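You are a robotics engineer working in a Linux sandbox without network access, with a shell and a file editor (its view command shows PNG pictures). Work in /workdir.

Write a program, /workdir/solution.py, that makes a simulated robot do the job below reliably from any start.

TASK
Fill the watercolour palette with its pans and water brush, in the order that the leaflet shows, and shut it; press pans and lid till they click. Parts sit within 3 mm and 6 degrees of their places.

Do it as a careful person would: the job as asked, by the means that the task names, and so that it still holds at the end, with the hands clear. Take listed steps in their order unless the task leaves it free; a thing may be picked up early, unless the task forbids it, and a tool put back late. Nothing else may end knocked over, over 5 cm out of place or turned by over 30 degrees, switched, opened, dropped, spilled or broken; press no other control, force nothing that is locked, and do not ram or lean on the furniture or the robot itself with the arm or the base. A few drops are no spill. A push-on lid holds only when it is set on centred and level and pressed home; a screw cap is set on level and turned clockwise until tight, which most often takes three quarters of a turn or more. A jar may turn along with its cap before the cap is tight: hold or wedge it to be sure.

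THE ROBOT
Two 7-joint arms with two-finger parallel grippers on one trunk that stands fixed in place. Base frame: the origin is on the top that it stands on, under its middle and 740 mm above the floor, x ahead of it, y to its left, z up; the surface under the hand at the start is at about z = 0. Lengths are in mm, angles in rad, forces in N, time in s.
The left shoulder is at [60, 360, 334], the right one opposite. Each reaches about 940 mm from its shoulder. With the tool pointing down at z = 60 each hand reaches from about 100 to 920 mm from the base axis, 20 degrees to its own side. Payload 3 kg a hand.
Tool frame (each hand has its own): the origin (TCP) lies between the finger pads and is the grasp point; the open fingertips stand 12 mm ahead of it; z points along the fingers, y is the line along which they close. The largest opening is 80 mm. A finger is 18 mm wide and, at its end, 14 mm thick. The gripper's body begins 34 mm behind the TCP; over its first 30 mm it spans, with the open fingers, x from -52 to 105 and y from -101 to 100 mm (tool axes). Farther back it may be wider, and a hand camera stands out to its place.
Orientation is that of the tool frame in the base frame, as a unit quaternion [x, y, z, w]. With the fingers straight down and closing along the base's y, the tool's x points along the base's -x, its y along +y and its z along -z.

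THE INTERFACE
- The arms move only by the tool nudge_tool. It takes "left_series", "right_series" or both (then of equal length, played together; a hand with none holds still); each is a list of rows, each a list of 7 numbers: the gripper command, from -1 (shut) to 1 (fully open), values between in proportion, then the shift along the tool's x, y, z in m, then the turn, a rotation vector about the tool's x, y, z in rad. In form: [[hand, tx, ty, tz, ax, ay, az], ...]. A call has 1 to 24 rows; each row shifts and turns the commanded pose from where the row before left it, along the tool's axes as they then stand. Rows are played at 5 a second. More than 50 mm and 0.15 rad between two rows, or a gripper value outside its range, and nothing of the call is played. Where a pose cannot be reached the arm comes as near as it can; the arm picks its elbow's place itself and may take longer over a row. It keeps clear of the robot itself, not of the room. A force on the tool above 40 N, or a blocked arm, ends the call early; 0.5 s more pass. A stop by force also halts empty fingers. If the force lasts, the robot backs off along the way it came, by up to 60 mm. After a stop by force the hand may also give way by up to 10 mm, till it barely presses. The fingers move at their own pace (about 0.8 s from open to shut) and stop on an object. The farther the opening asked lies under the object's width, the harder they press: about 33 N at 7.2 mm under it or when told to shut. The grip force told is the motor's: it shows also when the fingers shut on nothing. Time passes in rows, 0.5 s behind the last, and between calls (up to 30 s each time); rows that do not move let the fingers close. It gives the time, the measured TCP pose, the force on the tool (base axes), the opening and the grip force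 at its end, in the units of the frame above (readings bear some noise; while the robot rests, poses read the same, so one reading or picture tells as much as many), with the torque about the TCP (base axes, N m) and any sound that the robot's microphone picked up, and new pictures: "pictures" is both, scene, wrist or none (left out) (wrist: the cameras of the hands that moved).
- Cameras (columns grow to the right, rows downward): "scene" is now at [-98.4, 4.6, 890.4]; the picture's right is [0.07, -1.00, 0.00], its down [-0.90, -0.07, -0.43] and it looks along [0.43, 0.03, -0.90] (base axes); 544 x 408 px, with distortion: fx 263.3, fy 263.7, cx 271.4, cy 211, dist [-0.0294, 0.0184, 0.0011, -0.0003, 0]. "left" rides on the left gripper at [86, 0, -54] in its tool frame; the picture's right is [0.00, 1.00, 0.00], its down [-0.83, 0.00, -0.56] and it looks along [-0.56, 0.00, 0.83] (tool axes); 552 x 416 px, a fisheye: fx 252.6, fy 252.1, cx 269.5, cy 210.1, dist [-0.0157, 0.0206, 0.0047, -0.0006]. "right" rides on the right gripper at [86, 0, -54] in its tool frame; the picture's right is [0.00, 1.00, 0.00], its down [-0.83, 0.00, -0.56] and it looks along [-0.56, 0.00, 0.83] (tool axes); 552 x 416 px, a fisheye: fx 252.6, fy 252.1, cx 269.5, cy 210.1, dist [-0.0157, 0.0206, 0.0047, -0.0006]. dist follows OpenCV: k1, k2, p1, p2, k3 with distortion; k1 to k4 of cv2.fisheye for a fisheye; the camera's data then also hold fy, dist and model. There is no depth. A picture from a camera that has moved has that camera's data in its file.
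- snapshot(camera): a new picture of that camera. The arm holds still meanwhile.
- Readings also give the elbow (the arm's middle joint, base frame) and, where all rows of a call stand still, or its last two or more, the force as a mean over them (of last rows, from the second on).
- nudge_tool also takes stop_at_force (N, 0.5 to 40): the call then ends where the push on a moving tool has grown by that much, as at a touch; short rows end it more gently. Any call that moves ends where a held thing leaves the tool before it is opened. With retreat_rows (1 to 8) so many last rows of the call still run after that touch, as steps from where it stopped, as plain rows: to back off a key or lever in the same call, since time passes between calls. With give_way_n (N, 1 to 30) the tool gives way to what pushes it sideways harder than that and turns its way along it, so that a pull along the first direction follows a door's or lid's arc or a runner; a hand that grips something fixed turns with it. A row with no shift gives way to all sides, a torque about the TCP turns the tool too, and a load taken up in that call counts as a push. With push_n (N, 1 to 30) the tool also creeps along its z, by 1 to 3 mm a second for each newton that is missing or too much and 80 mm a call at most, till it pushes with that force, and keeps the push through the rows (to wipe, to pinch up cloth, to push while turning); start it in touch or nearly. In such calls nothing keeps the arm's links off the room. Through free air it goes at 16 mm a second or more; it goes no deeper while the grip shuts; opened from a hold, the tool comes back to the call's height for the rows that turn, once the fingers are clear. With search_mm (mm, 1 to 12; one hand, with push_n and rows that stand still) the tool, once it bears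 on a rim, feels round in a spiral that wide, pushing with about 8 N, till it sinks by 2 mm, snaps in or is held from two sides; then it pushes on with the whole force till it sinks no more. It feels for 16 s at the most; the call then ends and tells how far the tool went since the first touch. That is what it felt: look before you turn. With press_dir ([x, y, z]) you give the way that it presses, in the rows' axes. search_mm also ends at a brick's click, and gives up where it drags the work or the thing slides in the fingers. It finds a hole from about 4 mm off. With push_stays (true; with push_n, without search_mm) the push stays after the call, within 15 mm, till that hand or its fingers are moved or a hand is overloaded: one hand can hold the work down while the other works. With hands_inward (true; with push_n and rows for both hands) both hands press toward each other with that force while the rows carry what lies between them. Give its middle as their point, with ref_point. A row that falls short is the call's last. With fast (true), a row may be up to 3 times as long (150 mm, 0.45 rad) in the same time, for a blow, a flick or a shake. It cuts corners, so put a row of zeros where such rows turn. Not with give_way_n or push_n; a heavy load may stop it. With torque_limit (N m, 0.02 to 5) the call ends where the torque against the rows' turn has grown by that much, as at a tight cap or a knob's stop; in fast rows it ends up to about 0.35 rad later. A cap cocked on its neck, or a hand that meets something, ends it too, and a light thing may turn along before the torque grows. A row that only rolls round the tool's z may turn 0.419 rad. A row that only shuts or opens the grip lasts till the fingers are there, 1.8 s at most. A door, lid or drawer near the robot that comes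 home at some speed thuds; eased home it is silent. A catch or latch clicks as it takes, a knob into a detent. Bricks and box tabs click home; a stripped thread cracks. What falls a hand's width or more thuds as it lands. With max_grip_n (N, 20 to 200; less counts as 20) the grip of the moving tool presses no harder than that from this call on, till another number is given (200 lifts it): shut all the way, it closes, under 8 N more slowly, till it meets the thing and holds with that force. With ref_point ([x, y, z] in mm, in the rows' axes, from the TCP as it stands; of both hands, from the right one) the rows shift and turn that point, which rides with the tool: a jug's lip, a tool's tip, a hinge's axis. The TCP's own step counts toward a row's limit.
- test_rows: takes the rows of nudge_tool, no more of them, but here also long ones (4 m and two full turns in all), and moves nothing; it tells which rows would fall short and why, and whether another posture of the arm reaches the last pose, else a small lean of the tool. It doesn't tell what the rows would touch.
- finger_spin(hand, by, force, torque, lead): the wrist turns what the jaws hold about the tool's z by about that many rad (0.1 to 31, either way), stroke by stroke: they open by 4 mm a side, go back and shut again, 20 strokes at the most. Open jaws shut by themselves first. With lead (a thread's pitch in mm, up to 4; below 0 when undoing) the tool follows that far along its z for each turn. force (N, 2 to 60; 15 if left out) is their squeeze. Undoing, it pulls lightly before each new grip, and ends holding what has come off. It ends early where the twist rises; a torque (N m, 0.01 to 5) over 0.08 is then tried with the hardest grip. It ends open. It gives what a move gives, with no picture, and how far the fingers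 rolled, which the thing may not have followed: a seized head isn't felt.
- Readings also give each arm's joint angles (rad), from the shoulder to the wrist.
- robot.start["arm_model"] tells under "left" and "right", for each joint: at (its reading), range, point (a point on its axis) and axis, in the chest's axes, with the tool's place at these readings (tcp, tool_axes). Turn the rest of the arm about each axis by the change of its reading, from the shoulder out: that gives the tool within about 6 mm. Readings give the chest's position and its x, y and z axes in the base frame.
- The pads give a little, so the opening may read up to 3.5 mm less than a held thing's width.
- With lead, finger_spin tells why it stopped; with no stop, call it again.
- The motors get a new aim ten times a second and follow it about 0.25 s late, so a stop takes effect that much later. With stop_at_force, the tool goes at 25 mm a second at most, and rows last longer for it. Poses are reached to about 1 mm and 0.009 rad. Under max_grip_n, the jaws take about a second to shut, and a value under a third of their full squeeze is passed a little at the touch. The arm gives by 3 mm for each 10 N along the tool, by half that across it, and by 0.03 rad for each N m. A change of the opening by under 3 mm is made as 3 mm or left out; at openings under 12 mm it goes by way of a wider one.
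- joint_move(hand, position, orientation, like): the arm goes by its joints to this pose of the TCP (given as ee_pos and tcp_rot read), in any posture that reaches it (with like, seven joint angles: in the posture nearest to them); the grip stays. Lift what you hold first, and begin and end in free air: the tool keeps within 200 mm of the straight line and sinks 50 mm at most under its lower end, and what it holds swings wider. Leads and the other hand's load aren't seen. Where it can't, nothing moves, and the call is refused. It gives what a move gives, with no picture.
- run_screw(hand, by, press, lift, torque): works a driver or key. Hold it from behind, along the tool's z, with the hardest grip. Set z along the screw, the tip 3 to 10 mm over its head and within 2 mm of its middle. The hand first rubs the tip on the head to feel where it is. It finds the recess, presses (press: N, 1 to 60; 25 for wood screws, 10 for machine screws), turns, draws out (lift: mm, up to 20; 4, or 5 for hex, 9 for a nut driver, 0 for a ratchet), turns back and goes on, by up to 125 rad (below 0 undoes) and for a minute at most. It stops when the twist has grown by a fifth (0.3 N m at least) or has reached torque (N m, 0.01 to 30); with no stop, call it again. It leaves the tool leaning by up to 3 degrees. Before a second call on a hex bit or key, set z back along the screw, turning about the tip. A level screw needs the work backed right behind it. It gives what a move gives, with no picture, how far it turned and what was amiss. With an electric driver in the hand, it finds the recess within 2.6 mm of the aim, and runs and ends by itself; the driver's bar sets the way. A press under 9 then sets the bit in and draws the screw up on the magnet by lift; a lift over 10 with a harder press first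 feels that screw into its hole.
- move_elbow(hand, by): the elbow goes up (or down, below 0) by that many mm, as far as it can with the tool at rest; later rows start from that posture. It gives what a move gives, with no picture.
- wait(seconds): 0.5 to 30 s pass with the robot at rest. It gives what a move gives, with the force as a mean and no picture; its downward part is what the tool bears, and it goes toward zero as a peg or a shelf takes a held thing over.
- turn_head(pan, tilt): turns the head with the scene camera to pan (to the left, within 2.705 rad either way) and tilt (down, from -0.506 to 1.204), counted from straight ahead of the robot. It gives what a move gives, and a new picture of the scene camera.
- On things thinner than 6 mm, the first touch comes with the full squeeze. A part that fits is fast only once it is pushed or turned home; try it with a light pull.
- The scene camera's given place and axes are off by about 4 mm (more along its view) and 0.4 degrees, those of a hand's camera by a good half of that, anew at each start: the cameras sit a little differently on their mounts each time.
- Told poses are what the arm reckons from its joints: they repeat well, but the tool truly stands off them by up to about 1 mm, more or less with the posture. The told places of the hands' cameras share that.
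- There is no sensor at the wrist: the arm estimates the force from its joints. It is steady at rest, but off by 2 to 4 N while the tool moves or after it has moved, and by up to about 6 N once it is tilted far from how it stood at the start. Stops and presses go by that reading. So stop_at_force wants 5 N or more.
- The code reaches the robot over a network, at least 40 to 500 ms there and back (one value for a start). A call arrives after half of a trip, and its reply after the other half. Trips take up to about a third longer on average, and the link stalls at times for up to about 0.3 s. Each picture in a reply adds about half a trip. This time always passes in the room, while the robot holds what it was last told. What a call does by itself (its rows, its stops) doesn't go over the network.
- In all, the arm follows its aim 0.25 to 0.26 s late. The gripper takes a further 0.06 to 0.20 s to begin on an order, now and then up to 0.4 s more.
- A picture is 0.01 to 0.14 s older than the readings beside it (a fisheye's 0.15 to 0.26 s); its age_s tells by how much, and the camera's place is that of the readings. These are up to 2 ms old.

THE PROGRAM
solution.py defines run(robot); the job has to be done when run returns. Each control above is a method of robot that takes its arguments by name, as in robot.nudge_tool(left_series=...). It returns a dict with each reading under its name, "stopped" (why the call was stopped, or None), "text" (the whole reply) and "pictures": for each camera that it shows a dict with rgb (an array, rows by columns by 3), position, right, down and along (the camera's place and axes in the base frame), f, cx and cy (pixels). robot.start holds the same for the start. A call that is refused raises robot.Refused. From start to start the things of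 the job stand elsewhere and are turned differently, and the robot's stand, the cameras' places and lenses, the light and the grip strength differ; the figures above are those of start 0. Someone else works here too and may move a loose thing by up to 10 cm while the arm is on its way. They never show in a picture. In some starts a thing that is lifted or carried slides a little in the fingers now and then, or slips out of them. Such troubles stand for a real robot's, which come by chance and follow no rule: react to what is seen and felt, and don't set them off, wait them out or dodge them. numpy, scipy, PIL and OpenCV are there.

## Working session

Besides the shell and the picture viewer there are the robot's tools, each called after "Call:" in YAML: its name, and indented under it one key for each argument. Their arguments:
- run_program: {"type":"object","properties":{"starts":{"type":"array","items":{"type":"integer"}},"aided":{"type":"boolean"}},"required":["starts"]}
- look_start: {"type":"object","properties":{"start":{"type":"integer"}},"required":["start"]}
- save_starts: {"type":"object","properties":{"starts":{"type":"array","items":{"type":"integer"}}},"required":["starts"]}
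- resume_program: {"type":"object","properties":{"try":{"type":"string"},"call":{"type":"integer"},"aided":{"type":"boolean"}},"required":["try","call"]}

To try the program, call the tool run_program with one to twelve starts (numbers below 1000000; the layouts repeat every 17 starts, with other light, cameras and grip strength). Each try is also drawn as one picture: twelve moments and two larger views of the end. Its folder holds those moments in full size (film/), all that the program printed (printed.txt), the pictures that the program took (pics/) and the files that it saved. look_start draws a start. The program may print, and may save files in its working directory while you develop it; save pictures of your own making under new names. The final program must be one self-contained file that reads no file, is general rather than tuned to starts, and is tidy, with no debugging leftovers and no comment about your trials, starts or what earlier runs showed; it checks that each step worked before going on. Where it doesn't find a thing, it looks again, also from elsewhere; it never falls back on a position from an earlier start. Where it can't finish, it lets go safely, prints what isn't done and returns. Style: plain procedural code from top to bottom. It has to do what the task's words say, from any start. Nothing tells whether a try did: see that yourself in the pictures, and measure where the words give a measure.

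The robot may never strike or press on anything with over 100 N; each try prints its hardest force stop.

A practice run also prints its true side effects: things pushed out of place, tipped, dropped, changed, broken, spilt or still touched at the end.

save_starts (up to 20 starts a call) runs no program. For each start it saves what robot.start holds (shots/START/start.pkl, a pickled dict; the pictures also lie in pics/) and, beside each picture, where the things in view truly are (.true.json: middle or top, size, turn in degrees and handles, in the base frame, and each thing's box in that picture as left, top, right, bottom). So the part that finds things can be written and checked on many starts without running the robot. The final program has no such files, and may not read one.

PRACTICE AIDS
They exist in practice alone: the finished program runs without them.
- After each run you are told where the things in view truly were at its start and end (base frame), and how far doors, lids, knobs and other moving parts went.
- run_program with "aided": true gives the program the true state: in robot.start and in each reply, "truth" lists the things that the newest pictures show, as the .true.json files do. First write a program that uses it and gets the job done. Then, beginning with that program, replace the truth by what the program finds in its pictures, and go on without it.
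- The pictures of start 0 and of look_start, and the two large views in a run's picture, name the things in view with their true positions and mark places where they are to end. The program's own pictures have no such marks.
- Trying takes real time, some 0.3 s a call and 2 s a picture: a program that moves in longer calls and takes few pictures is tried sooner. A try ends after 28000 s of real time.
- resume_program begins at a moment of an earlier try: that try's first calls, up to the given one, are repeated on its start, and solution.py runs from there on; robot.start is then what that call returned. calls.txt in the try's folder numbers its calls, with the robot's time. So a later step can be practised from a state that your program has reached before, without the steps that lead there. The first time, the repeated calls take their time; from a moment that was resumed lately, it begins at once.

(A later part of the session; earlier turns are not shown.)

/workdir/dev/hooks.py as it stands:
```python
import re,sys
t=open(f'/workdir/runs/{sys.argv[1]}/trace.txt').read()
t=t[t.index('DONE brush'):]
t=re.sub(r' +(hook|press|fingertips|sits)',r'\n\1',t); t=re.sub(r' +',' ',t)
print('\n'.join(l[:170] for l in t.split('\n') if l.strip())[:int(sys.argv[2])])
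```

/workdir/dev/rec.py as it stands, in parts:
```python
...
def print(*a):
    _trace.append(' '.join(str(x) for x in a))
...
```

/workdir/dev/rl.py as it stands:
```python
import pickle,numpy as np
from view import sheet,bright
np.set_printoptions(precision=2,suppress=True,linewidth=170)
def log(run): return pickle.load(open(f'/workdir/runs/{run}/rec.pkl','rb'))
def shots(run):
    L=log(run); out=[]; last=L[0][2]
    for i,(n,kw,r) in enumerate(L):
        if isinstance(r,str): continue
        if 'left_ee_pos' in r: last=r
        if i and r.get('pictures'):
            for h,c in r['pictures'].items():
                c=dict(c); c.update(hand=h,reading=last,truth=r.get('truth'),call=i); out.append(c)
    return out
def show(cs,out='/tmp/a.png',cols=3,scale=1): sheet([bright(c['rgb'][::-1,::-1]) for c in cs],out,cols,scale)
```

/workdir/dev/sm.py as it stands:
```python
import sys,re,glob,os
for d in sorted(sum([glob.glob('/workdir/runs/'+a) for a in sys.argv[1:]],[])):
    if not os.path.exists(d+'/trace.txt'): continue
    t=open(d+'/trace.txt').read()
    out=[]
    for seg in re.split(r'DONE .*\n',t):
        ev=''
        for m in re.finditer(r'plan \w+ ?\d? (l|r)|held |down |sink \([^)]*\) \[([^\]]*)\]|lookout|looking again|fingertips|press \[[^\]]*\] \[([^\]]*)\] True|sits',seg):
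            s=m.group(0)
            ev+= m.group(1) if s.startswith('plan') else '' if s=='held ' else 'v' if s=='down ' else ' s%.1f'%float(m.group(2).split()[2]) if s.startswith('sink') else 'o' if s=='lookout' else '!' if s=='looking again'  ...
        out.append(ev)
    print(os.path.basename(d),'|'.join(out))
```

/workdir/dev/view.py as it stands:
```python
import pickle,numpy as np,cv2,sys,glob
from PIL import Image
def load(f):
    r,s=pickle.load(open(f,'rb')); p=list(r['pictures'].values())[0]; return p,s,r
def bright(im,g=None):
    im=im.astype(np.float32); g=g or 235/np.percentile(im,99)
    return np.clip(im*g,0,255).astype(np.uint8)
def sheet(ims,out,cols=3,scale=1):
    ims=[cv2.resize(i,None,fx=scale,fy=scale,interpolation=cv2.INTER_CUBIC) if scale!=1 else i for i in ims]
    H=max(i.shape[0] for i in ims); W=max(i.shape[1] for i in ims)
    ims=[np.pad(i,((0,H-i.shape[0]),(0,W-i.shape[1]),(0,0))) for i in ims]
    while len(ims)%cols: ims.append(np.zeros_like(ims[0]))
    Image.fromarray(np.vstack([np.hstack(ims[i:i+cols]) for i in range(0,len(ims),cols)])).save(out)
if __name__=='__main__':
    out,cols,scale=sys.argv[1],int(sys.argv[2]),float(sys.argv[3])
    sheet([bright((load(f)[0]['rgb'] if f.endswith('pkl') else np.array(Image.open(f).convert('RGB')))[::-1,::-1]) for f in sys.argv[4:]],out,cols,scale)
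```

Call:
run_program:
  starts: [243,248,249,252,260,265,266,269,238,239,246,251]
  aided: true

```text
start 243: the program ran to its end; ended at 581 s after 510 calls; force stops 0; side effects: none; picture: runs/039_start243/film.png
truly, at the start (base frame, mm): water brush middle [436.0, 390.0, 24.0], turned -180.0 degrees; watercolour pan middle [206.0, 193.0, 10.0], turned 67.0 degrees; watercolour pan middle [203.0, 552.0, 9.0], turned 22.0 degrees; watercolour pan middle [287.0, 213.0, 12.0], turned 153.0 degrees; watercolour pan middle [449.0, 511.0, 12.0], turned 148.0 degrees; watercolour pan middle [439.0, 212.0, 12.0], turned 83.0 degrees; watercolour pan middle [462.0, 572.0, 12.0], turned -15.0 degrees; watercolour pan middle [415.0, 562.0, 12.0], turned -131.0 degrees; palette lid middle [360.0, 390.0, 16.0], turned -90.0 degrees; pocket palette leaflet middle [600.0, 311.0, 133.0], turned -93.0 degrees; small board middle [340.0, 390.0, 12.0], turned -90.0 degrees; watercolour palette middle [260.0, 390.0, 11.0], turned -90.0 degrees; yellow t-shirt middle [310.0, -48.0, 18.0], its own corners (two of the hem, then the upper outer ends) [[355.0, 16.0, 1.0], [324.0, 77.0, 2.0], [250.0, 6.0, 44.0], [391.0, 22.0, 16.0]], the middle of its top edge [319.0, -133.0, 34.0], 29% lying open
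truly, at the end (base frame, mm): water brush middle [242.0, 395.0, 18.0], turned -180.0 degrees; watercolour pan middle [267.0, 469.0, 18.0], turned -90.0 degrees; watercolour pan middle [267.0, 444.0, 18.0], turned 90.0 degrees; watercolour pan middle [267.0, 419.0, 18.0], turned -90.0 degrees; watercolour pan middle [267.0, 394.0, 18.0], turned -90.0 degrees; watercolour pan middle [267.0, 369.0, 18.0], turned 90.0 degrees; watercolour pan middle [267.0, 344.0, 18.0], turned -90.0 degrees; watercolour pan middle [267.0, 319.0, 18.0], turned -89.0 degrees; palette lid middle [259.0, 394.0, 19.0], turned -90.0 degrees; watercolour palette middle [259.0, 394.0, 11.0], turned -90.0 degrees; small board middle [340.0, 391.0, 12.0], turned -90.0 degrees; pocket palette leaflet middle [600.0, 311.0, 133.0], turned -93.0 degrees
The palette is filled and shut.

start 248: the program ran to its end; ended at 888 s after 599 calls; force stops 0; side effects: none; picture: runs/039_start248/film.png
truly, at the start (base frame, mm): water brush middle [436.0, 390.0, 24.0], turned -180.0 degrees; watercolour pan middle [439.0, 190.0, 12.0], turned 55.0 degrees; watercolour pan middle [472.0, 400.0, 10.0], turned 4.0 degrees; watercolour pan middle [455.0, 275.0, 12.0], turned -80.0 degrees; watercolour pan middle [476.0, 513.0, 9.0], turned 101.0 degrees; watercolour pan middle [203.0, 523.0, 9.0], turned -162.0 degrees; watercolour pan middle [223.0, 576.0, 12.0], turned -29.0 degrees; watercolour pan middle [442.0, 589.0, 12.0], turned 29.0 degrees; palette lid middle [360.0, 390.0, 16.0], turned -90.0 degrees; small board middle [340.0, 390.0, 12.0], turned -90.0 degrees; pocket palette leaflet middle [614.0, 348.0, 133.0], turned -88.0 degrees; watercolour palette middle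 [260.0, 390.0, 11.0], turned -90.0 degrees; yellow t-shirt middle [310.0, -48.0, 18.0], its own corners (two of the hem, then the upper outer ends) [[355.0, 16.0, 1.0], [324.0, 77.0, 2.0], [250.0, 6.0, 44.0], [391.0, 22.0, 16.0]], the middle of its top edge [319.0, -133.0, 34.0], 29% lying open
truly, at the end (base frame, mm): water brush middle [436.0, 390.0, 24.0], turned -180.0 degrees; watercolour pan middle [268.0, 466.0, 18.0], turned -90.0 degrees; watercolour pan middle [268.0, 441.0, 19.0], turned 91.0 degrees; watercolour pan middle [455.0, 275.0, 12.0], turned -80.0 degrees; watercolour pan middle [476.0, 513.0, 9.0], turned 100.0 degrees; watercolour pan middle [203.0, 523.0, 9.0], turned -162.0 degrees; watercolour pan middle [223.0, 576.0, 12.0], turned -29.0 degrees; watercolour pan middle [442.0, 589.0, 12.0], turned 29.0 degrees; palette lid middle [360.0, 390.0, 16.0], turned -90.0 degrees; watercolour palette middle [260.0, 391.0, 11.0], turned -90.0 degrees; small board middle [340.0, 390.0, 12.0], turned -90.0 degrees; pocket palette leaflet middle [614.0, 348.0, 133.0], turned -88.0 degrees; yellow t-shirt middle [310.0, -48.0, 18.0], its own corners (two of the hem, then the upper outer ends) [[355.0, 16.0, 1.0], [324.0, 77.0, 2.0], [250.0, 6.0, 44.0], [391.0, 22.0, 16.0]], the middle of its top edge [319.0, -133.0, 34.0], 29% lying open
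pan 2: the fingertips cannot reach pan 2; looking again
pan 2: the fingertips cannot reach pan 2; looking again
pan 2: the fingertips cannot reach pan 2; looking again
Stopped: pan 2 could not be brought home
Not done: pan 2, pan 3, pan 4, pan 5, pan 6, pan 7, brush, lid

start 249: the program ran to its end; ended at 722 s after 515 calls; force stops 0; side effects: none; picture: runs/039_start249/film.png
truly, at the start (base frame, mm): water brush middle [436.0, 390.0, 24.0], turned -180.0 degrees; watercolour pan middle [219.0, 176.0, 12.0], turned -105.0 degrees; watercolour pan middle [475.0, 415.0, 10.0], turned -161.0 degrees; watercolour pan middle [441.0, 198.0, 12.0], turned -82.0 degrees; watercolour pan middle [363.0, 578.0, 12.0], turned 36.0 degrees; watercolour pan middle [390.0, 268.0, 12.0], turned -101.0 degrees; watercolour pan middle [220.0, 597.0, 12.0], turned 52.0 degrees; watercolour pan middle [307.0, 590.0, 12.0], turned -46.0 degrees; palette lid middle [360.0, 390.0, 16.0], turned -90.0 degrees; pocket palette leaflet middle [619.0, 364.0, 133.0], turned -92.0 degrees; small board middle [340.0, 390.0, 12.0], turned -90.0 degrees; watercolour palette middle [260.0, 390.0, 11.0], turned -90.0 degrees; yellow t-shirt middle [310.0, -48.0, 18.0], its own corners (two of the hem, then the upper outer ends) [[355.0, 16.0, 1.0], [324.0, 76.0, 2.0], [250.0, 6.0, 44.0], [391.0, 22.0, 16.0]], the middle of its top edge [318.0, -133.0, 34.0], 29% lying open
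truly, at the end (base frame, mm): water brush middle [241.0, 395.0, 18.0], turned -180.0 degrees; watercolour pan middle [266.0, 470.0, 18.0], turned 90.0 degrees; watercolour pan middle [266.0, 445.0, 18.0], turned 90.0 degrees; watercolour pan middle [266.0, 420.0, 18.0], turned 90.0 degrees; watercolour pan middle [266.0, 395.0, 18.0], turned -90.0 degrees; watercolour pan middle [266.0, 370.0, 18.0], turned -91.0 degrees; watercolour pan middle [266.0, 345.0, 18.0], turned -90.0 degrees; watercolour pan middle [266.0, 320.0, 18.0], turned -90.0 degrees; palette lid middle [258.0, 395.0, 19.0], turned -90.0 degrees; watercolour palette middle [258.0, 395.0, 11.0], turned -90.0 degrees; small board middle [340.0, 390.0, 12.0], turned -90.0 degrees; pocket palette leaflet middle [619.0, 364.0, 133.0], turned -92.0 degrees; yellow t-shirt middle [310.0, -48.0, 18.0], its own corners (two of the hem, then the upper outer ends) [[355.0, 16.0, 1.0], [324.0, 76.0, 2.0], [250.0, 6.0, 44.0], [391.0, 22.0, 16.0]], the middle of its top edge [318.0, -133.0, 34.0], 29% lying open
The palette is filled and shut.

start 252: the program ran to its end; ended at 733 s after 488 calls; force stops 0; side effects: none; picture: runs/039_start252/film.png
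truly, at the start (base frame, mm): water brush middle [436.0, 390.0, 24.0], turned -180.0 degrees; watercolour pan middle [400.0, 219.0, 12.0], turned 107.0 degrees; watercolour pan middle [325.0, 528.0, 12.0], turned -175.0 degrees; watercolour pan middle [397.0, 553.0, 12.0], turned -61.0 degrees; watercolour pan middle [227.0, 592.0, 12.0], turned 21.0 degrees; watercolour pan middle [310.0, 172.0, 12.0], turned 25.0 degrees; watercolour pan middle [253.0, 257.0, 12.0], turned -42.0 degrees; watercolour pan middle [477.0, 376.0, 9.0], turned -61.0 degrees; palette lid middle [360.0, 390.0, 16.0], turned -90.0 degrees; pocket palette leaflet middle [621.0, 417.0, 133.0], turned -88.0 degrees; yellow t-shirt middle [310.0, -48.0, 18.0], its own corners (two of the hem, then the upper outer ends) [[355.0, 16.0, 1.0], [324.0, 76.0, 2.0], [250.0, 6.0, 44.0], [391.0, 22.0, 16.0]], the middle of its top edge [318.0, -133.0, 34.0], 29% lying open; small board middle [340.0, 390.0, 12.0], turned -90.0 degrees; watercolour palette middle [260.0, 390.0, 11.0], turned -90.0 degrees
truly, at the end (base frame, mm): water brush middle [243.0, 394.0, 18.0], turned 180.0 degrees; watercolour pan middle [267.0, 470.0, 18.0], turned -90.0 degrees; watercolour pan middle [267.0, 445.0, 18.0], turned -90.0 degrees; watercolour pan middle [267.0, 420.0, 18.0], turned 90.0 degrees; watercolour pan middle [267.0, 395.0, 18.0], turned -90.0 degrees; watercolour pan middle [267.0, 370.0, 18.0], turned -90.0 degrees; watercolour pan middle [267.0, 345.0, 18.0], turned -90.0 degrees; watercolour pan middle [267.0, 320.0, 18.0], turned 90.0 degrees; palette lid middle [259.0, 395.0, 19.0], turned -90.0 degrees; watercolour palette middle [259.0, 395.0, 11.0], turned -90.0 degrees; small board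 middle [340.0, 391.0, 12.0], turned -90.0 degrees; pocket palette leaflet middle [621.0, 417.0, 133.0], turned -88.0 degrees
The palette is filled and shut.

start 260: the program ran to its end; ended at 706 s after 599 calls; force stops 0; side effects: none; picture: runs/039_start260/film.png
truly, at the start (base frame, mm): water brush middle [436.0, 390.0, 24.0], turned -180.0 degrees; watercolour pan middle [206.0, 193.0, 10.0], turned 67.0 degrees; watercolour pan middle [203.0, 552.0, 9.0], turned 22.0 degrees; watercolour pan middle [287.0, 213.0, 12.0], turned 153.0 degrees; watercolour pan middle [449.0, 511.0, 12.0], turned 148.0 degrees; watercolour pan middle [439.0, 212.0, 12.0], turned 83.0 degrees; watercolour pan middle [462.0, 572.0, 12.0], turned -15.0 degrees; watercolour pan middle [415.0, 562.0, 12.0], turned -131.0 degrees; palette lid middle [360.0, 390.0, 16.0], turned -90.0 degrees; small board middle [340.0, 390.0, 12.0], turned -90.0 degrees; pocket palette leaflet middle [600.0, 311.0, 133.0], turned -93.0 degrees; watercolour palette middle [260.0, 390.0, 11.0], turned -90.0 degrees; yellow t-shirt middle [310.0, -48.0, 18.0], its own corners (two of the hem, then the upper outer ends) [[355.0, 16.0, 1.0], [324.0, 77.0, 2.0], [250.0, 6.0, 44.0], [391.0, 22.0, 16.0]], the middle of its top edge [319.0, -133.0, 34.0], 29% lying open
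truly, at the end (base frame, mm): water brush middle [239.0, 397.0, 18.0], turned -180.0 degrees; watercolour pan middle [264.0, 472.0, 18.0], turned -90.0 degrees; watercolour pan middle [264.0, 447.0, 18.0], turned 90.0 degrees; watercolour pan middle [264.0, 422.0, 18.0], turned -89.0 degrees; watercolour pan middle [264.0, 397.0, 18.0], turned 90.0 degrees; watercolour pan middle [264.0, 372.0, 18.0], turned 90.0 degrees; watercolour pan middle [265.0, 347.0, 18.0], turned -90.0 degrees; watercolour pan middle [265.0, 322.0, 18.0], turned -90.0 degrees; palette lid middle [256.0, 397.0, 19.0], turned -90.0 degrees; watercolour palette middle [256.0, 397.0, 11.0], turned -90.0 degrees; small board middle [340.0, 391.0, 12.0], turned -90.0 degrees; pocket palette leaflet middle [600.0, 311.0, 133.0], turned -93.0 degrees
lid: the arm fell short; looking again
The palette is filled and shut.

start 265: the program ran to its end; ended at 721 s after 586 calls; force stops 0; side effects: none; picture: runs/039_start265/film.png
truly, at the start (base frame, mm): water brush middle [436.0, 390.0, 24.0], turned -180.0 degrees; watercolour pan middle [439.0, 190.0, 12.0], turned 55.0 degrees; watercolour pan middle [472.0, 400.0, 10.0], turned 4.0 degrees; watercolour pan middle [455.0, 275.0, 12.0], turned -80.0 degrees; watercolour pan middle [476.0, 513.0, 9.0], turned 101.0 degrees; watercolour pan middle [203.0, 523.0, 9.0], turned -162.0 degrees; watercolour pan middle [223.0, 576.0, 12.0], turned -29.0 degrees; watercolour pan middle [442.0, 589.0, 12.0], turned 29.0 degrees; palette lid middle [360.0, 390.0, 16.0], turned -90.0 degrees; yellow t-shirt middle [310.0, -48.0, 18.0], its own corners (two of the hem, then the upper outer ends) [[355.0, 16.0, 1.0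], [324.0, 77.0, 2.0], [250.0, 6.0, 44.0], [391.0, 22.0, 16.0]], the middle of its top edge [319.0, -133.0, 34.0], 29% lying open; small board middle [340.0, 390.0, 12.0], turned -90.0 degrees; watercolour palette middle [260.0, 390.0, 11.0], turned -90.0 degrees; pocket palette leaflet middle [614.0, 348.0, 133.0], turned -88.0 degrees
truly, at the end (base frame, mm): water brush middle [244.0, 397.0, 18.0], turned -180.0 degrees; watercolour pan middle [267.0, 470.0, 18.0], turned -90.0 degrees; watercolour pan middle [268.0, 445.0, 18.0], turned -90.0 degrees; watercolour pan middle [268.0, 420.0, 18.0], turned -90.0 degrees; watercolour pan middle [268.0, 395.0, 18.0], turned -90.0 degrees; watercolour pan middle [268.0, 370.0, 18.0], turned 90.0 degrees; watercolour pan middle [268.0, 345.0, 18.0], turned -90.0 degrees; watercolour pan middle [268.0, 320.0, 18.0], turned -90.0 degrees; palette lid middle [260.0, 395.0, 19.0], turned -90.0 degrees; watercolour palette middle [260.0, 395.0, 11.0], turned -90.0 degrees; small board middle [340.0, 391.0, 12.0], turned -90.0 degrees; pocket palette leaflet middle [614.0, 348.0, 133.0], turned -88.0 degrees; yellow t-shirt middle [310.0, -48.0, 18.0], its own corners (two of the hem, then the upper outer ends) [[355.0, 16.0, 1.0], [324.0, 77.0, 2.0], [250.0, 6.0, 44.0], [391.0, 22.0, 16.0]], the middle of its top edge [319.0, -133.0, 34.0], 29% lying open
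The palette is filled and shut.

start 266: the program ran to its end; ended at 616 s after 555 calls; force stops 0; side effects: none; picture: runs/039_start266/film.png
truly, at the start (base frame, mm): water brush middle [436.0, 390.0, 24.0], turned -180.0 degrees; watercolour pan middle [219.0, 176.0, 12.0], turned -105.0 degrees; watercolour pan middle [475.0, 416.0, 10.0], turned -161.0 degrees; watercolour pan middle [441.0, 198.0, 12.0], turned -82.0 degrees; watercolour pan middle [363.0, 578.0, 12.0], turned 36.0 degrees; watercolour pan middle [390.0, 268.0, 12.0], turned -101.0 degrees; watercolour pan middle [220.0, 597.0, 12.0], turned 52.0 degrees; watercolour pan middle [307.0, 590.0, 12.0], turned -46.0 degrees; palette lid middle [360.0, 390.0, 16.0], turned -90.0 degrees; pocket palette leaflet middle [619.0, 364.0, 133.0], turned -92.0 degrees; small board middle [340.0, 390.0, 12.0], turned -90.0 degrees; watercolour palette middle [260.0, 390.0, 11.0], turned -90.0 degrees; yellow t-shirt middle [310.0, -48.0, 18.0], its own corners (two of the hem, then the upper outer ends) [[355.0, 16.0, 1.0], [324.0, 77.0, 2.0], [250.0, 6.0, 44.0], [391.0, 22.0, 16.0]], the middle of its top edge [319.0, -133.0, 34.0], 29% lying open
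truly, at the end (base frame, mm): water brush middle [244.0, 394.0, 18.0], turned -180.0 degrees; watercolour pan middle [268.0, 470.0, 18.0], turned 90.0 degrees; watercolour pan middle [268.0, 445.0, 18.0], turned 90.0 degrees; watercolour pan middle [268.0, 420.0, 18.0], turned 91.0 degrees; watercolour pan middle [268.0, 395.0, 18.0], turned -90.0 degrees; watercolour pan middle [268.0, 370.0, 18.0], turned -90.0 degrees; watercolour pan middle [268.0, 345.0, 18.0], turned -90.0 degrees; watercolour pan middle [268.0, 320.0, 18.0], turned -90.0 degrees; palette lid middle [260.0, 395.0, 19.0], turned -90.0 degrees; watercolour palette middle [260.0, 395.0, 11.0], turned -90.0 degrees; small board middle [340.0, 391.0, 12.0], turned -90.0 degrees; pocket palette leaflet middle [619.0, 364.0, 133.0], turned -92.0 degrees
The palette is filled and shut.

start 269: the program ran to its end; ended at 584 s after 487 calls; force stops 0; side effects: none; picture: runs/039_start269/film.png
truly, at the start (base frame, mm): water brush middle [436.0, 390.0, 24.0], turned -180.0 degrees; watercolour pan middle [400.0, 219.0, 12.0], turned 107.0 degrees; watercolour pan middle [325.0, 528.0, 12.0], turned -175.0 degrees; watercolour pan middle [397.0, 553.0, 12.0], turned -61.0 degrees; watercolour pan middle [227.0, 592.0, 12.0], turned 21.0 degrees; watercolour pan middle [310.0, 172.0, 12.0], turned 25.0 degrees; watercolour pan middle [253.0, 257.0, 12.0], turned -42.0 degrees; watercolour pan middle [477.0, 376.0, 9.0], turned -61.0 degrees; palette lid middle [360.0, 390.0, 16.0], turned -90.0 degrees; pocket palette leaflet middle [621.0, 417.0, 133.0], turned -88.0 degrees; small board middle [340.0, 390.0, 12.0], turned -90.0 degrees; watercolour palette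 middle [260.0, 390.0, 11.0], turned -90.0 degrees; yellow t-shirt middle [310.0, -48.0, 18.0], its own corners (two of the hem, then the upper outer ends) [[355.0, 16.0, 1.0], [324.0, 77.0, 2.0], [250.0, 6.0, 44.0], [391.0, 22.0, 16.0]], the middle of its top edge [319.0, -133.0, 34.0], 29% lying open
truly, at the end (base frame, mm): water brush middle [241.0, 397.0, 18.0], turned -180.0 degrees; watercolour pan middle [266.0, 471.0, 18.0], turned -89.0 degrees; watercolour pan middle [266.0, 446.0, 18.0], turned -90.0 degrees; watercolour pan middle [266.0, 421.0, 18.0], turned 90.0 degrees; watercolour pan middle [266.0, 396.0, 18.0], turned -90.0 degrees; watercolour pan middle [266.0, 371.0, 18.0], turned 90.0 degrees; watercolour pan middle [266.0, 346.0, 18.0], turned -90.0 degrees; watercolour pan middle [266.0, 321.0, 18.0], turned 90.0 degrees; palette lid middle [258.0, 396.0, 19.0], turned -90.0 degrees; watercolour palette middle [258.0, 396.0, 11.0], turned -90.0 degrees; small board middle [340.0, 391.0, 12.0], turned -90.0 degrees; pocket palette leaflet middle [621.0, 417.0, 133.0], turned -88.0 degrees
The palette is filled and shut.

start 238: the program ran to its end; ended at 485 s after 454 calls; force stops 0; side effects: none; picture: runs/039_start238/film.png
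truly, at the start (base frame, mm): water brush middle [436.0, 140.0, 24.0], turned -180.0 degrees; watercolour pan middle [235.0, -87.0, 12.0], turned 156.0 degrees; watercolour pan middle [228.0, 308.0, 12.0], turned 96.0 degrees; watercolour pan middle [244.0, -33.0, 12.0], turned -159.0 degrees; watercolour pan middle [396.0, 329.0, 12.0], turned -135.0 degrees; watercolour pan middle [355.0, -3.0, 12.0], turned -105.0 degrees; watercolour pan middle [446.0, 296.0, 12.0], turned 103.0 degrees; watercolour pan middle [436.0, 247.0, 12.0], turned -98.0 degrees; palette lid middle [360.0, 140.0, 16.0], turned -90.0 degrees; pocket palette leaflet middle [613.0, 56.0, 133.0], turned -91.0 degrees; small board middle [340.0, 140.0, 12.0], turned -90.0 degrees
truly, at the end (base frame, mm): water brush middle [243.0, 140.0, 18.0], turned 179.0 degrees; watercolour pan middle [267.0, 213.0, 18.0], turned -90.0 degrees; watercolour pan middle [267.0, 188.0, 18.0], turned 90.0 degrees; watercolour pan middle [267.0, 163.0, 18.0], turned -90.0 degrees; watercolour pan middle [267.0, 138.0, 18.0], turned 89.0 degrees; watercolour pan middle [267.0, 113.0, 18.0], turned -90.0 degrees; watercolour pan middle [267.0, 88.0, 18.0], turned 89.0 degrees; watercolour pan middle [267.0, 63.0, 18.0], turned -90.0 degrees; palette lid middle [259.0, 138.0, 19.0], turned -90.0 degrees; watercolour palette middle [259.0, 138.0, 11.0], turned -90.0 degrees; small board middle [340.0, 140.0, 12.0], turned -90.0 degrees; pocket palette leaflet middle [613.0, 56.0, 133.0], turned -91.0 degrees; yellow t-shirt middle [310.0, -298.0, 18.0], its own corners (two of the hem, then the upper outer ends) [[355.0, -234.0, 1.0], [324.0, -174.0, 2.0], [250.0, -244.0, 44.0], [391.0, -228.0, 16.0]],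 the middle of its top edge [318.0, -383.0, 34.0], 29% lying open
The palette is filled and shut.

start 239: the program ran to its end; ended at 532 s after 480 calls; force stops 0; side effects: none; picture: runs/039_start239/film.png
truly, at the start (base frame, mm): water brush middle [436.0, 240.0, 24.0], turned -180.0 degrees; watercolour pan middle [343.0, 71.0, 12.0], turned -151.0 degrees; watercolour pan middle [402.0, 483.0, 9.0], turned -64.0 degrees; watercolour pan middle [267.0, -1.0, 9.0], turned 176.0 degrees; watercolour pan middle [375.0, 426.0, 12.0], turned -139.0 degrees; watercolour pan middle [464.0, 386.0, 12.0], turned 164.0 degrees; watercolour pan middle [281.0, 434.0, 12.0], turned 51.0 degrees; watercolour pan middle [281.0, 371.0, 12.0], turned 175.0 degrees; palette lid middle [360.0, 240.0, 16.0], turned -90.0 degrees; pocket palette leaflet middle [613.0, 212.0, 133.0], turned -91.0 degrees; small board middle [340.0, 240.0, 12.0], turned -90.0 degrees; watercolour palette middle [260.0, 240.0, 11.0], turned -90.0 degrees
truly, at the end (base frame, mm): water brush middle [243.0, 241.0, 18.0], turned -180.0 degrees; watercolour pan middle [266.0, 314.0, 18.0], turned 90.0 degrees; watercolour pan middle [266.0, 289.0, 18.0], turned 90.0 degrees; watercolour pan middle [266.0, 264.0, 18.0], turned 90.0 degrees; watercolour pan middle [266.0, 239.0, 18.0], turned 90.0 degrees; watercolour pan middle [267.0, 214.0, 18.0], turned 91.0 degrees; watercolour pan middle [267.0, 189.0, 18.0], turned -90.0 degrees; watercolour pan middle [267.0, 164.0, 18.0], turned 90.0 degrees; palette lid middle [258.0, 239.0, 19.0], turned -90.0 degrees; watercolour palette middle [258.0, 239.0, 11.0], turned -90.0 degrees; small board middle [340.0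, 240.0, 12.0], turned -90.0 degrees; pocket palette leaflet middle [613.0, 212.0, 133.0], turned -91.0 degrees; yellow t-shirt middle [310.0, -198.0, 18.0], its own corners (two of the hem, then the upper outer ends) [[355.0, -134.0, 1.0], [324.0, -73.0, 2.0], [250.0, -144.0, 44.0], [391.0, -128.0, 16.0]], the middle of its top edge [319.0, -283.0, 34.0], 29% lying open
The palette is filled and shut.

start 246: the program ran to its end; ended at 443 s after 426 calls; force stops 0; side effects: none; picture: runs/039_start246/film.png
truly, at the start (base frame, mm): water brush middle [386.0, 140.0, 24.0], turned -180.0 degrees; watercolour pan middle [188.0, -47.0, 12.0], turned 27.0 degrees; watercolour pan middle [327.0, 13.0, 12.0], turned 180.0 degrees; watercolour pan middle [238.0, 303.0, 12.0], turned 11.0 degrees; watercolour pan middle [296.0, 295.0, 12.0], turned -23.0 degrees; watercolour pan middle [381.0, -17.0, 12.0], turned 56.0 degrees; watercolour pan middle [203.0, 265.0, 12.0], turned -175.0 degrees; watercolour pan middle [402.0, 288.0, 12.0], turned 111.0 degrees; palette lid middle [310.0, 140.0, 16.0], turned -90.0 degrees; pocket palette leaflet middle [582.0, 82.0, 133.0], turned -90.0 degrees; small board middle [290.0, 140.0, 12.0], turned -90.0 degrees
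truly, at the end (base frame, mm): water brush middle [193.0, 139.0, 18.0], turned 180.0 degrees; watercolour pan middle [217.0, 214.0, 18.0], turned 90.0 degrees; watercolour pan middle [217.0, 189.0, 18.0], turned 90.0 degrees; watercolour pan middle [217.0, 164.0, 18.0], turned 90.0 degrees; watercolour pan middle [217.0, 139.0, 18.0], turned 90.0 degrees; watercolour pan middle [217.0, 114.0, 18.0], turned 89.0 degrees; watercolour pan middle [217.0, 89.0, 18.0], turned -90.0 degrees; watercolour pan middle [217.0, 64.0, 18.0], turned 90.0 degrees; palette lid middle [209.0, 139.0, 19.0], turned -90.0 degrees; watercolour palette middle [209.0, 139.0, 11.0], turned -90.0 degrees; small board middle [290.0, 140.0, 12.0], turned -90.0 degrees; pocket palette leaflet middle [582.0, 82.0, 133.0], turned -90.0 degrees; yellow t-shirt middle [260.0, -298.0, 18.0], its own corners (two of the hem, then the upper outer ends) [[305.0, -234.0, 1.0], [274.0, -174.0, 2.0], [200.0, -244.0, 44.0], [341.0, -228.0, 16.0]], the middle of its top edge [268.0, -383.0, 34.0], 29% lying open
The palette is filled and shut.

start 251: the program ran to its end; ended at 430 s after 388 calls; force stops 0; side effects: none; picture: runs/039_start251/film.png
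truly, at the start (base frame, mm): water brush middle [386.0, 140.0, 24.0], turned -180.0 degrees; watercolour pan middle [207.0, -22.0, 12.0], turned 83.0 degrees; watercolour pan middle [426.0, 271.0, 6.0], turned -3.0 degrees; watercolour pan middle [234.0, -79.0, 12.0], turned 101.0 degrees; watercolour pan middle [327.0, 257.0, 12.0], turned 90.0 degrees; watercolour pan middle [318.0, -64.0, 12.0], turned 95.0 degrees; watercolour pan middle [333.0, 306.0, 12.0], turned 77.0 degrees; watercolour pan middle [155.0, 161.0, 6.0], turned -179.0 degrees; palette lid middle [310.0, 140.0, 16.0], turned -90.0 degrees; pocket palette leaflet middle [558.0, 104.0, 133.0], turned -88.0 degrees; small board middle [290.0, 140.0, 12.0], turned -90.0 degrees
truly, at the end (base frame, mm): water brush middle [191.0, 140.0, 18.0], turned 180.0 degrees; watercolour pan middle [217.0, 214.0, 18.0], turned 90.0 degrees; watercolour pan middle [216.0, 189.0, 18.0], turned 90.0 degrees; watercolour pan middle [216.0, 164.0, 18.0], turned 90.0 degrees; watercolour pan middle [216.0, 139.0, 18.0], turned 90.0 degrees; watercolour pan middle [216.0, 114.0, 18.0], turned 90.0 degrees; watercolour pan middle [216.0, 89.0, 18.0], turned -91.0 degrees; watercolour pan middle [216.0, 64.0, 18.0], turned -90.0 degrees; palette lid middle [208.0, 139.0, 19.0], turned -90.0 degrees; watercolour palette middle [208.0, 139.0, 11.0], turned -90.0 degrees; small board middle [290.0, 140.0, 12.0], turned -90.0 degrees; pocket palette leaflet middle [558.0, 104.0, 133.0], turned -88.0 degrees; yellow t-shirt middle [260.0, -298.0, 18.0], its own corners (two of the hem, then the upper outer ends) [[305.0, -234.0, 1.0], [274.0, -174.0, 2.0], [200.0, -244.0, 44.0], [341.0, -228.0, 16.0]], the middle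 of its top edge [269.0, -383.0, 34.0], 29% lying open
The palette is filled and shut.
```

```bash
cd /workdir/dev; python3 sm.py '039*'; sed -n '/DONE pan 1/,$p' ../runs/039_start248/trace.txt | grep -av "refit \(pan [3-7]\|lid\|brush\)" | sed 's/  */ /g' | cut -c1-260 | head -70
```

```text
039_start238 rr s1.6 c15|rvr s0.9 c18|r s1.4 c22|r s1.3 c18|r s1.4 c18|rvr s1.4 c16|r s0.8 c20|rF|r c13|
039_start239 r s1.2 c16|lvr s1.6 c19|rvr s0.9 c17|r s1.0 c20|lvr s0.8 c16|l s1.6 c11|rvr s1.3 c18|r|r c12|
039_start243 rvl s1.3 c19|ll s1.0 c21|l s1.5 c21|lvr s1.8 c18|rvr s1.4 c18|lvr s1.5 c21|lvr s1.0 c19|r|r c11|
039_start246 r s1.5 c20|rvr s1.3 c18|r s1.7 c17|r s1.7 c15|r s1.4 c15|rvr s1.5 c17|r s1.2 c17|rF|r c12|
039_start248 ol s0.7|l!lvl s1.2F!F!F!F!F!F!F!F!F!F!F!F!F!F!F!F!F!F!F!F!F!
039_start249 ol s2.0 c18|lvl s1.3 c14|rvl s1.6 c10|lvr s1.4 c19|r s1.1 c16|lvr s1.3 c15|lvr s1.5 c17|r|r c12|
039_start251 r s1.4 c17|r s1.6 c16|r s1.3 c17|r s1.6 c20|r s1.0 c16|r s1.2 c16|r s1.2 c18|rF|r c13|
039_start252 ol s0.7 c16|lvl s1.7 c15|l s1.5 c16|lvr s1.2 c17|r s1.3 c13|r s1.3 c18|llvr s1.6 c21|r|rr c11|
039_start260 rvl s1.4 c15|lllvl s1.1 c19|l s2.0 c12|llvr s0.6 c16|rvr s1.4 c15|lvr s1.4 c15|lvr s0.8 c19|r|r!vr c12|
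039_start265 ol s1.6 c13|llvl s1.4 c13|lvl s1.0 c12|llvr s1.9 c21|llllvr s1.3 c21|lvr s1.6 c20|lvr s1.5 c20|rFF|r c11|
039_start266 ol s1.3|lvl s1.6 c18|rvl s0.9 c18|lvr s1.6 c18|r s1.1F c23|lvr s1.8 c20|lvr s1.1 c17|r|rr c10|
039_start269 l s2.0 c22|lvl s1.4 c15|l s1.0 c17|lvr s1.1 c13|r s1.2 c18|r s1.2 c20|rllvr s1.6 c22|rF|r c15|
DONE pan 1 109.3
plan pan 2 left 6.67 [475.46 400.92 20.81 -0.02 0.17 0.07] 45 None
 [pic 13 call 75] refit pan 2 0.88 False (471.1 400.0 10.1 | -2.5 33.6 yaw 94.7)
 [pic 14 call 78] refit pan 2 0.9 False (470.9 400.2 10.5 | -2.3 33.8 yaw 94.8)
 held pan 2 29.2 False (-0.0 2.4 10.1 | 157.6 0.0 yaw -90.0)
pan 2: it slipped out of the fingers; looking again
 [pic 15 call 90] [pic 16 call 94] refit palette 0.74 False (258.7 389.9 10.8 | 0.0 0.2 yaw -0.1)
 refit pan 2 0 True (476.6 394.3 6.0 | -0.0 0.0 yaw -89.3)
plan pan 2 left 6.17 [476.63 394.34 13.98 -0. 0. 0.01] 45 None
 [pic 17 call 102] refit pan 2 1.0 False (478.4 395.3 6.0 | 0.0 0.0 yaw -88.9)
 [pic 18 call 105] refit pan 2 1.0 False (478.6 395.6 6.1 | -0.0 0.0 yaw -88.8)
 held pan 2 29.2 True (0.0 0.9 7.4 | 179.8 -0.0 yaw 90.0)
down pan 2 [319.06 549.68 20.42 0. -0. 1.58] [pic 19 call 116] refit pan 2 1.0 False (319.0 550.0 12.1 | -0.0 -0.0 yaw 1.3)
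plan pan 2 left 3.07 [319. 552.04 25.97 -0.79 -0.02 1.59] 45 [267.49 442.84 33.08 -0.78 -0. 1.58] [pic 20 call 122] refit pan 2 1.0 False (318.8 549.9 12.1 | 0.0 0.0 yaw 1.9)
 [pic 21 call 125] refit pan 2 1.0 False (319.0 549.9 12.1 | 0.0 -0.0 yaw 1.9)
 held pan 2 29.2 True (-0.0 1.4 12.7 | 135.1 0.0 yaw 90.0)
 [pic 22 call 130] grip pan 2 1.0 40 (0.0 -0.1 0.0 | 0.0 -0.0 yaw 0.0)
 [pic 23 call 134] grip pan 2 1.0 40 (0.0 -0.0 0.0 | 0.0 -0.0 yaw 0.0)
 refit palette 0.76 False (259.8 391.1 12.0 | -0.1 0.2 yaw 0.3)
 [pic 24 call 137] grip pan 2 1.0 40 (0.0 0.1 0.0 | 0.0 -0.0 yaw 0.0)
 refit palette 0.74 False (260.0 391.3 11.9 | 0.1 0.0 yaw 0.3)
 sink (0, 0, 0) [ 0.25 -0.093 1.249 -0.006 0.005 -0.005] [-1.2, -2.7, 2.4] press [268.5, 442.0, 31.8] [-1.4 -3.3 5.1] False
 press [268.6, 442.1, 31.7] [-1.8 -3.7 9.4] False
 press [268.3, 442.3, 31.1] [-0.8 -3.7 14.6] False
 press [268.4, 442.3, 31.1] [-4.9 -2.2 18.4] False
 press [268.4, 442.3, 31.0] [-1. -4. 22.1] False
 press [268.4, 442.4, 31.0] [-1.9 -4.5 30.4] False
 [pic 25 call 155] refit palette 0.73 False (260.0 391.6 12.5 | 0.1 0.2 yaw 0.3)
 refit pan 2 0.87 False (267.9 442.1 20.0 | -0.0 0.0 yaw 0.8)
 sits pan 2 (0.3 0.4 0.4 | -0.1 -0.2 yaw 0.5)
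pan 2: the fingertips cannot reach pan 2; looking again
 [pic 26 call 165] [pic 27 call 169] refit palette 0.69 False (258.9 390.3 10.7 | 0.0 0.2 yaw -0.0)
 refit pan 2 0 True (266.8 440.2 19.9 | -0.0 0.0 yaw 0.2)
 [pic 28 call 177] refit palette 0.72 False (260.0 391.6 12.4 | 0.0 0.2 yaw 0.3)
 refit pan 2 1.0 False (267.8 441.9 19.9 | -0.0 0.0 yaw 0.6)
 sits pan 2 (0.3 0.3 0.4 | -0.0 -0.2 yaw 0.3)
pan 2: the fingertips cannot reach pan 2; looking again
 [pic 29 call 187] [pic 30 call 191] refit palette 0.71 False (258.9 390.0 10.7 | -0.1 0.2 yaw -0.0)
 refit pan 2 0 True (267.2 439.9 19.9 | -0.0 0.0 yaw 0.5)
 [pic 31 call 199] refit palette 0.73 False (260.1 391.6 12.3 | 0.1 0.2 yaw 0.3)
 refit pan 2 1.0 False (267.8 442.0 19.8 | 0.0 0.0 yaw 1.0)
 sits pan 2 (0.1 0.3 0.4 | -0.1 -0.2 yaw 0.7)
pan 2: the fingertips cannot reach pan 2; looking again
 [pic 32 call 209] [pic 33 call 213] refit palette 0.71 False (259.2 390.2 10.5 | 0.0 0.2 yaw -0.1)
 refit pan 2 0 True (267.3 440.2 19.7 | -0.0 0.0 yaw 0.2)
 [pic 34 call 221] refit palette 0.69 False (260.0 391.7 12.6 | 0.2 0.2 yaw 0.3)
 refit pan 2 1.0 False (267.7 442.0 20.0 | -0.0 0.0 yaw 0.7)
 sits pan 2 (0.1 0.3 0.3 | -0.2 -0.2 yaw 0.4)
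pan 2: the fingertips cannot reach pan 2; looking again
 [pic 35 call 231] [pic 36 call 235] refit palette 0.7 False (258.9 390.1 10.8 | -0.0 0.2 yaw -0.0)
 refit pan 2 0 True (266.9 440.0 20.0 | -0.0 0.0 yaw 0.1)
 [pic 37 call 243] refit palette 0.74 False (260.1 391.6 12.2 | 0.2 0.2 yaw 0.3)
 refit pan 2 1.0 False (268.0 441.9 19.7 | -0.0 0.0 yaw 1.0)
 sits pan 2 (0.3 0.3 0.3 | -0.2 -0.2 yaw 0.7)
pan 2: the fingertips cannot reach pan 2; looking again
 [pic 38 call 253] [pic 39 call 257] refit palette 0.71 False (259.1 390.5 10.4 | 0.1 0.2 yaw -0.0)
 refit pan 2 0 True (267.3 440.4 19.6 | -0.0 0.0 yaw -0.1)
 [pic 40 call 265] refit palette 0.72 False (259.9 391.6 12.4 | 0.2 0.2 yaw 0.3)
 refit pan 2 0.88 False (267.7 442.0 19.8 | -0.0 0.0 yaw 1.1)
 sits pan 2 (0.3 0.4 0.3 | -0.2 -0.2 yaw 0.8)
pan 2: the fingertips cannot reach pan 2; looking again
 [pic 41 call 275] [pic 42 call 279] refit palette 0.71 False (259.0 390.0 11.0 | -0.0 0.2 yaw -0.0)
 refit pan 2 0 True (267.2 440.1 19.8 | -0.0 0.0 yaw 0.1)
 [pic 43 call 287] refit palette 0.73 False (259.9 391.6 12.6 | 0.2 0.2 yaw 0.3)
 refit pan 2 1.0 False (267.6 441.9 20.0 | -0.0 0.0 yaw 0.6)
 sits pan 2 (0.1 0.3 0.3 | -0.2 -0.2 yaw 0.3)
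pan 2: the fingertips cannot reach pan 2; looking again
 [pic 44 call 297] [pic 45 call 301] refit palette 0.71 False (259.0 390.3 10.7 | 0.0 0.2 yaw -0.1)
 refit pan 2 0 True (266.9 440.2 20.0 | -0.0 0.0 yaw 0.5)
 [pic 46 call 309] refit palette 0.73 False (260.1 391.6 12.7 | 0.1 0.2 yaw 0.3)
```

```bash
cd /workdir/dev; python3 hooks.py 039_start260 4200; python3 - <<'E'
from rl import *
L=log('039_start260')
for i,(n,kw,r) in enumerate(L):
    if not isinstance(r,str) and 'out of reach' in r.get('text','') and n=='nudge_tool': print(i,[l for l in r['text'].split('\n') if 'out of reach' in l])
E
```

```text
DONE brush 594.0
plan lid right 2.99 [357.92 417.04 27.76 0.27 -0.02 1.58] 80 [259.94 418.29 31.43 0.26 0.01 1.57] [pic 76 call 491] refit palette 0.83 False (259.6 390.9 10.0 | 0.3 -0.0 
 [pic 77 call 495] refit lid 0.93 False (359.1 388.7 14.6 | -0.1 -0.0 yaw -0.1)
 [pic 78 call 498] refit lid 0.89 False (359.1 388.9 14.8 | -0.3 -0.0 yaw -0.1)
 held lid 59.7 True (0.0 27.7 12.4 | -165.2 0.0 yaw 90.0)
 [pic 79 call 503] grip lid 0.65 73 (0.1 -0.0 0.3 | 0.1 0.0 yaw 0.3)
 [pic 80 call 507] grip lid 0.9 101 (0.1 0.0 -0.1 | 0.0 -0.0 yaw 0.1)
 [pic 81 call 510] grip lid 0.84 94 (-0.0 -0.0 -0.0 | -0.0 0.0 yaw 0.0)
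hook [ 7.62 -6.49 17.57 0.05 0.11 -0.01] [-0.611 -0.307 -0.362 0.004 -0.003 -0.002] [-1.9 -1.5 0.1]
hook [ 7.62 -6.49 17.57 0.05 0.11 -0.01] [ 0.689 -0.407 -0.862 -0.002 0.003 -0.005] [-1.5 -2.6 0.2]
hook [ 7.63 -6.43 7.57 0.05 0.11 -0.01] [ 0.181 0.639 2.637 -0.01 0.009 0.003] [ 0.3 -1.7 4.1]
hook [ 7.62 -1.23 7.6 0.05 0.11 -0.01] [-0.415 -1.561 -0.591 -0.003 -0.009 0.005] [-2. -6.5 5.5]
hook [ 7.33 0.39 3.17 0. 0.11 -0.01] [ 0.883 0.017 2.64 0.018 0.005 -0.003] [ -1.3 -10.7 9.8]
hook [ 2.93 0.19 3.16 0. 0.11 -0.01] [ 4.483 0.321 2.544 0.006 -0.012 -0. ] [ 4.9 -8.9 12.6]
lid: the arm fell short; looking again
down lid [357.71 336.37 29.7 0.26 0. 1.57] [pic 82 call 530] refit lid 0.77 False (355.0 309.3 15.0 | -0.1 -0.0 yaw 0.2)
 [pic 83 call 539] [pic 84 call 543] refit palette 0.6 False (256.6 394.0 10.5 | -0.1 -0.0 yaw 0.0)
 refit lid 0 True (354.3 309.5 14.7 | 0.2 -1.4 yaw 0.3)
plan lid right 2.33 [353.86 337.41 26.89 0.13 -0.02 1.58] 80 [259.56 418.77 30.2 0.14 -0. 1.57] [pic 85 call 552] refit palette 0.85 False (257.4 393.9 10.6 | 0.1 0.0 yaw
 [pic 86 call 556] refit lid 0.96 False (355.0 310.1 14.7 | -0.0 -0.0 yaw 0.3)
 [pic 87 call 559] refit lid 0.89 False (355.0 310.5 14.7 | -0.2 0.0 yaw 0.2)
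 held lid 59.4 True (0.0 27.9 12.0 | -172.8 0.0 yaw 90.0)
 [pic 88 call 564] grip lid 0.71 82 (-0.1 -0.0 0.3 | 0.0 0.0 yaw 0.0)
 [pic 89 call 568] grip lid 0.94 109 (0.1 -0.0 -0.1 | 0.0 -0.0 yaw -0.0)
 [pic 90 call 571] grip lid 0.88 102 (0.0 -0.0 -0.0 | -0.1 -0.0 yaw 0.0)
hook [ 7.58 -6.42 17.6 0.05 0.11 -0.01] [ 0.649 0.001 0.349 -0.003 0.003 0.001] [-2.6 -2.9 -1. ]
hook [ 7.58 -6.42 17.6 0.05 0.11 -0.01] [ 0.449 -0.299 -0.251 0.001 -0.004 0.001] [-2.2 -3. -0.6]
hook [ 7.57 -6.4 7.6 0.05 0.11 -0.01] [-0.143 -0.02 0.549 -0.002 0.001 0.001] [-2. -1.9 -0.9]
hook [ 7.58 -1.2 7.61 0.05 0.11 -0.01] [-1.049 -0.62 -0.962 -0.006 0.003 0.001] [-1.5 -6.1 -0.1]
hook [ 7.28 0.38 3.16 0. 0.11 -0.01] [ 0.453 -0.106 0.185 0.005 -0.001 -0.005] [-2.3 -6.1 0.6]
hook [ 2.88 0.19 3.17 0. 0.11 -0.01] [ 1.054 0.489 0.082 0.005 -0.003 0.001] [ 0.1 -6.3 -1. ]
hook [0. 0. 0. 0. 0. 0.] [ 0.529 0.378 1.447 0.002 -0.001 0.001] [ 1.8 -2.8 0.6]
press [255.9, 424.6, 32.2] [ 3. -3. 0.9] False
press [255.9, 424.7, 31.7] [ 2.9 -2.8 2.3] False
press [256.0, 424.2, 31.5] [ 2.8 -2.6 2.8] False
press [256.0, 424.2, 31.2] [ 2. -3.6 4.7] False
press [255.9, 424.0, 31.2] [ 1.2 -2.1 6.3] False
press [255.9, 424.5, 31.1] [ 1.4 -5.3 9.3] False
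press [256.4, 424.5, 30.1] [ 1.8 -3.1 11.5] True
 [pic 91 call 598] refit lid 0.85 False (255.7 395.2 18.2 | -0.1 -0.0 yaw 0.1)
sits lid (-0.1 -1.1 -0.3 | -0.2 -0.1 yaw 0.2)
DONE lid 704.3
The palette is filled and shut.
521 ['right hand out of reach, approached as far as the arm can: row 1 (row 1: the arm would meet the other arm; short by 4.0 mm and 0.035 rad)']
```

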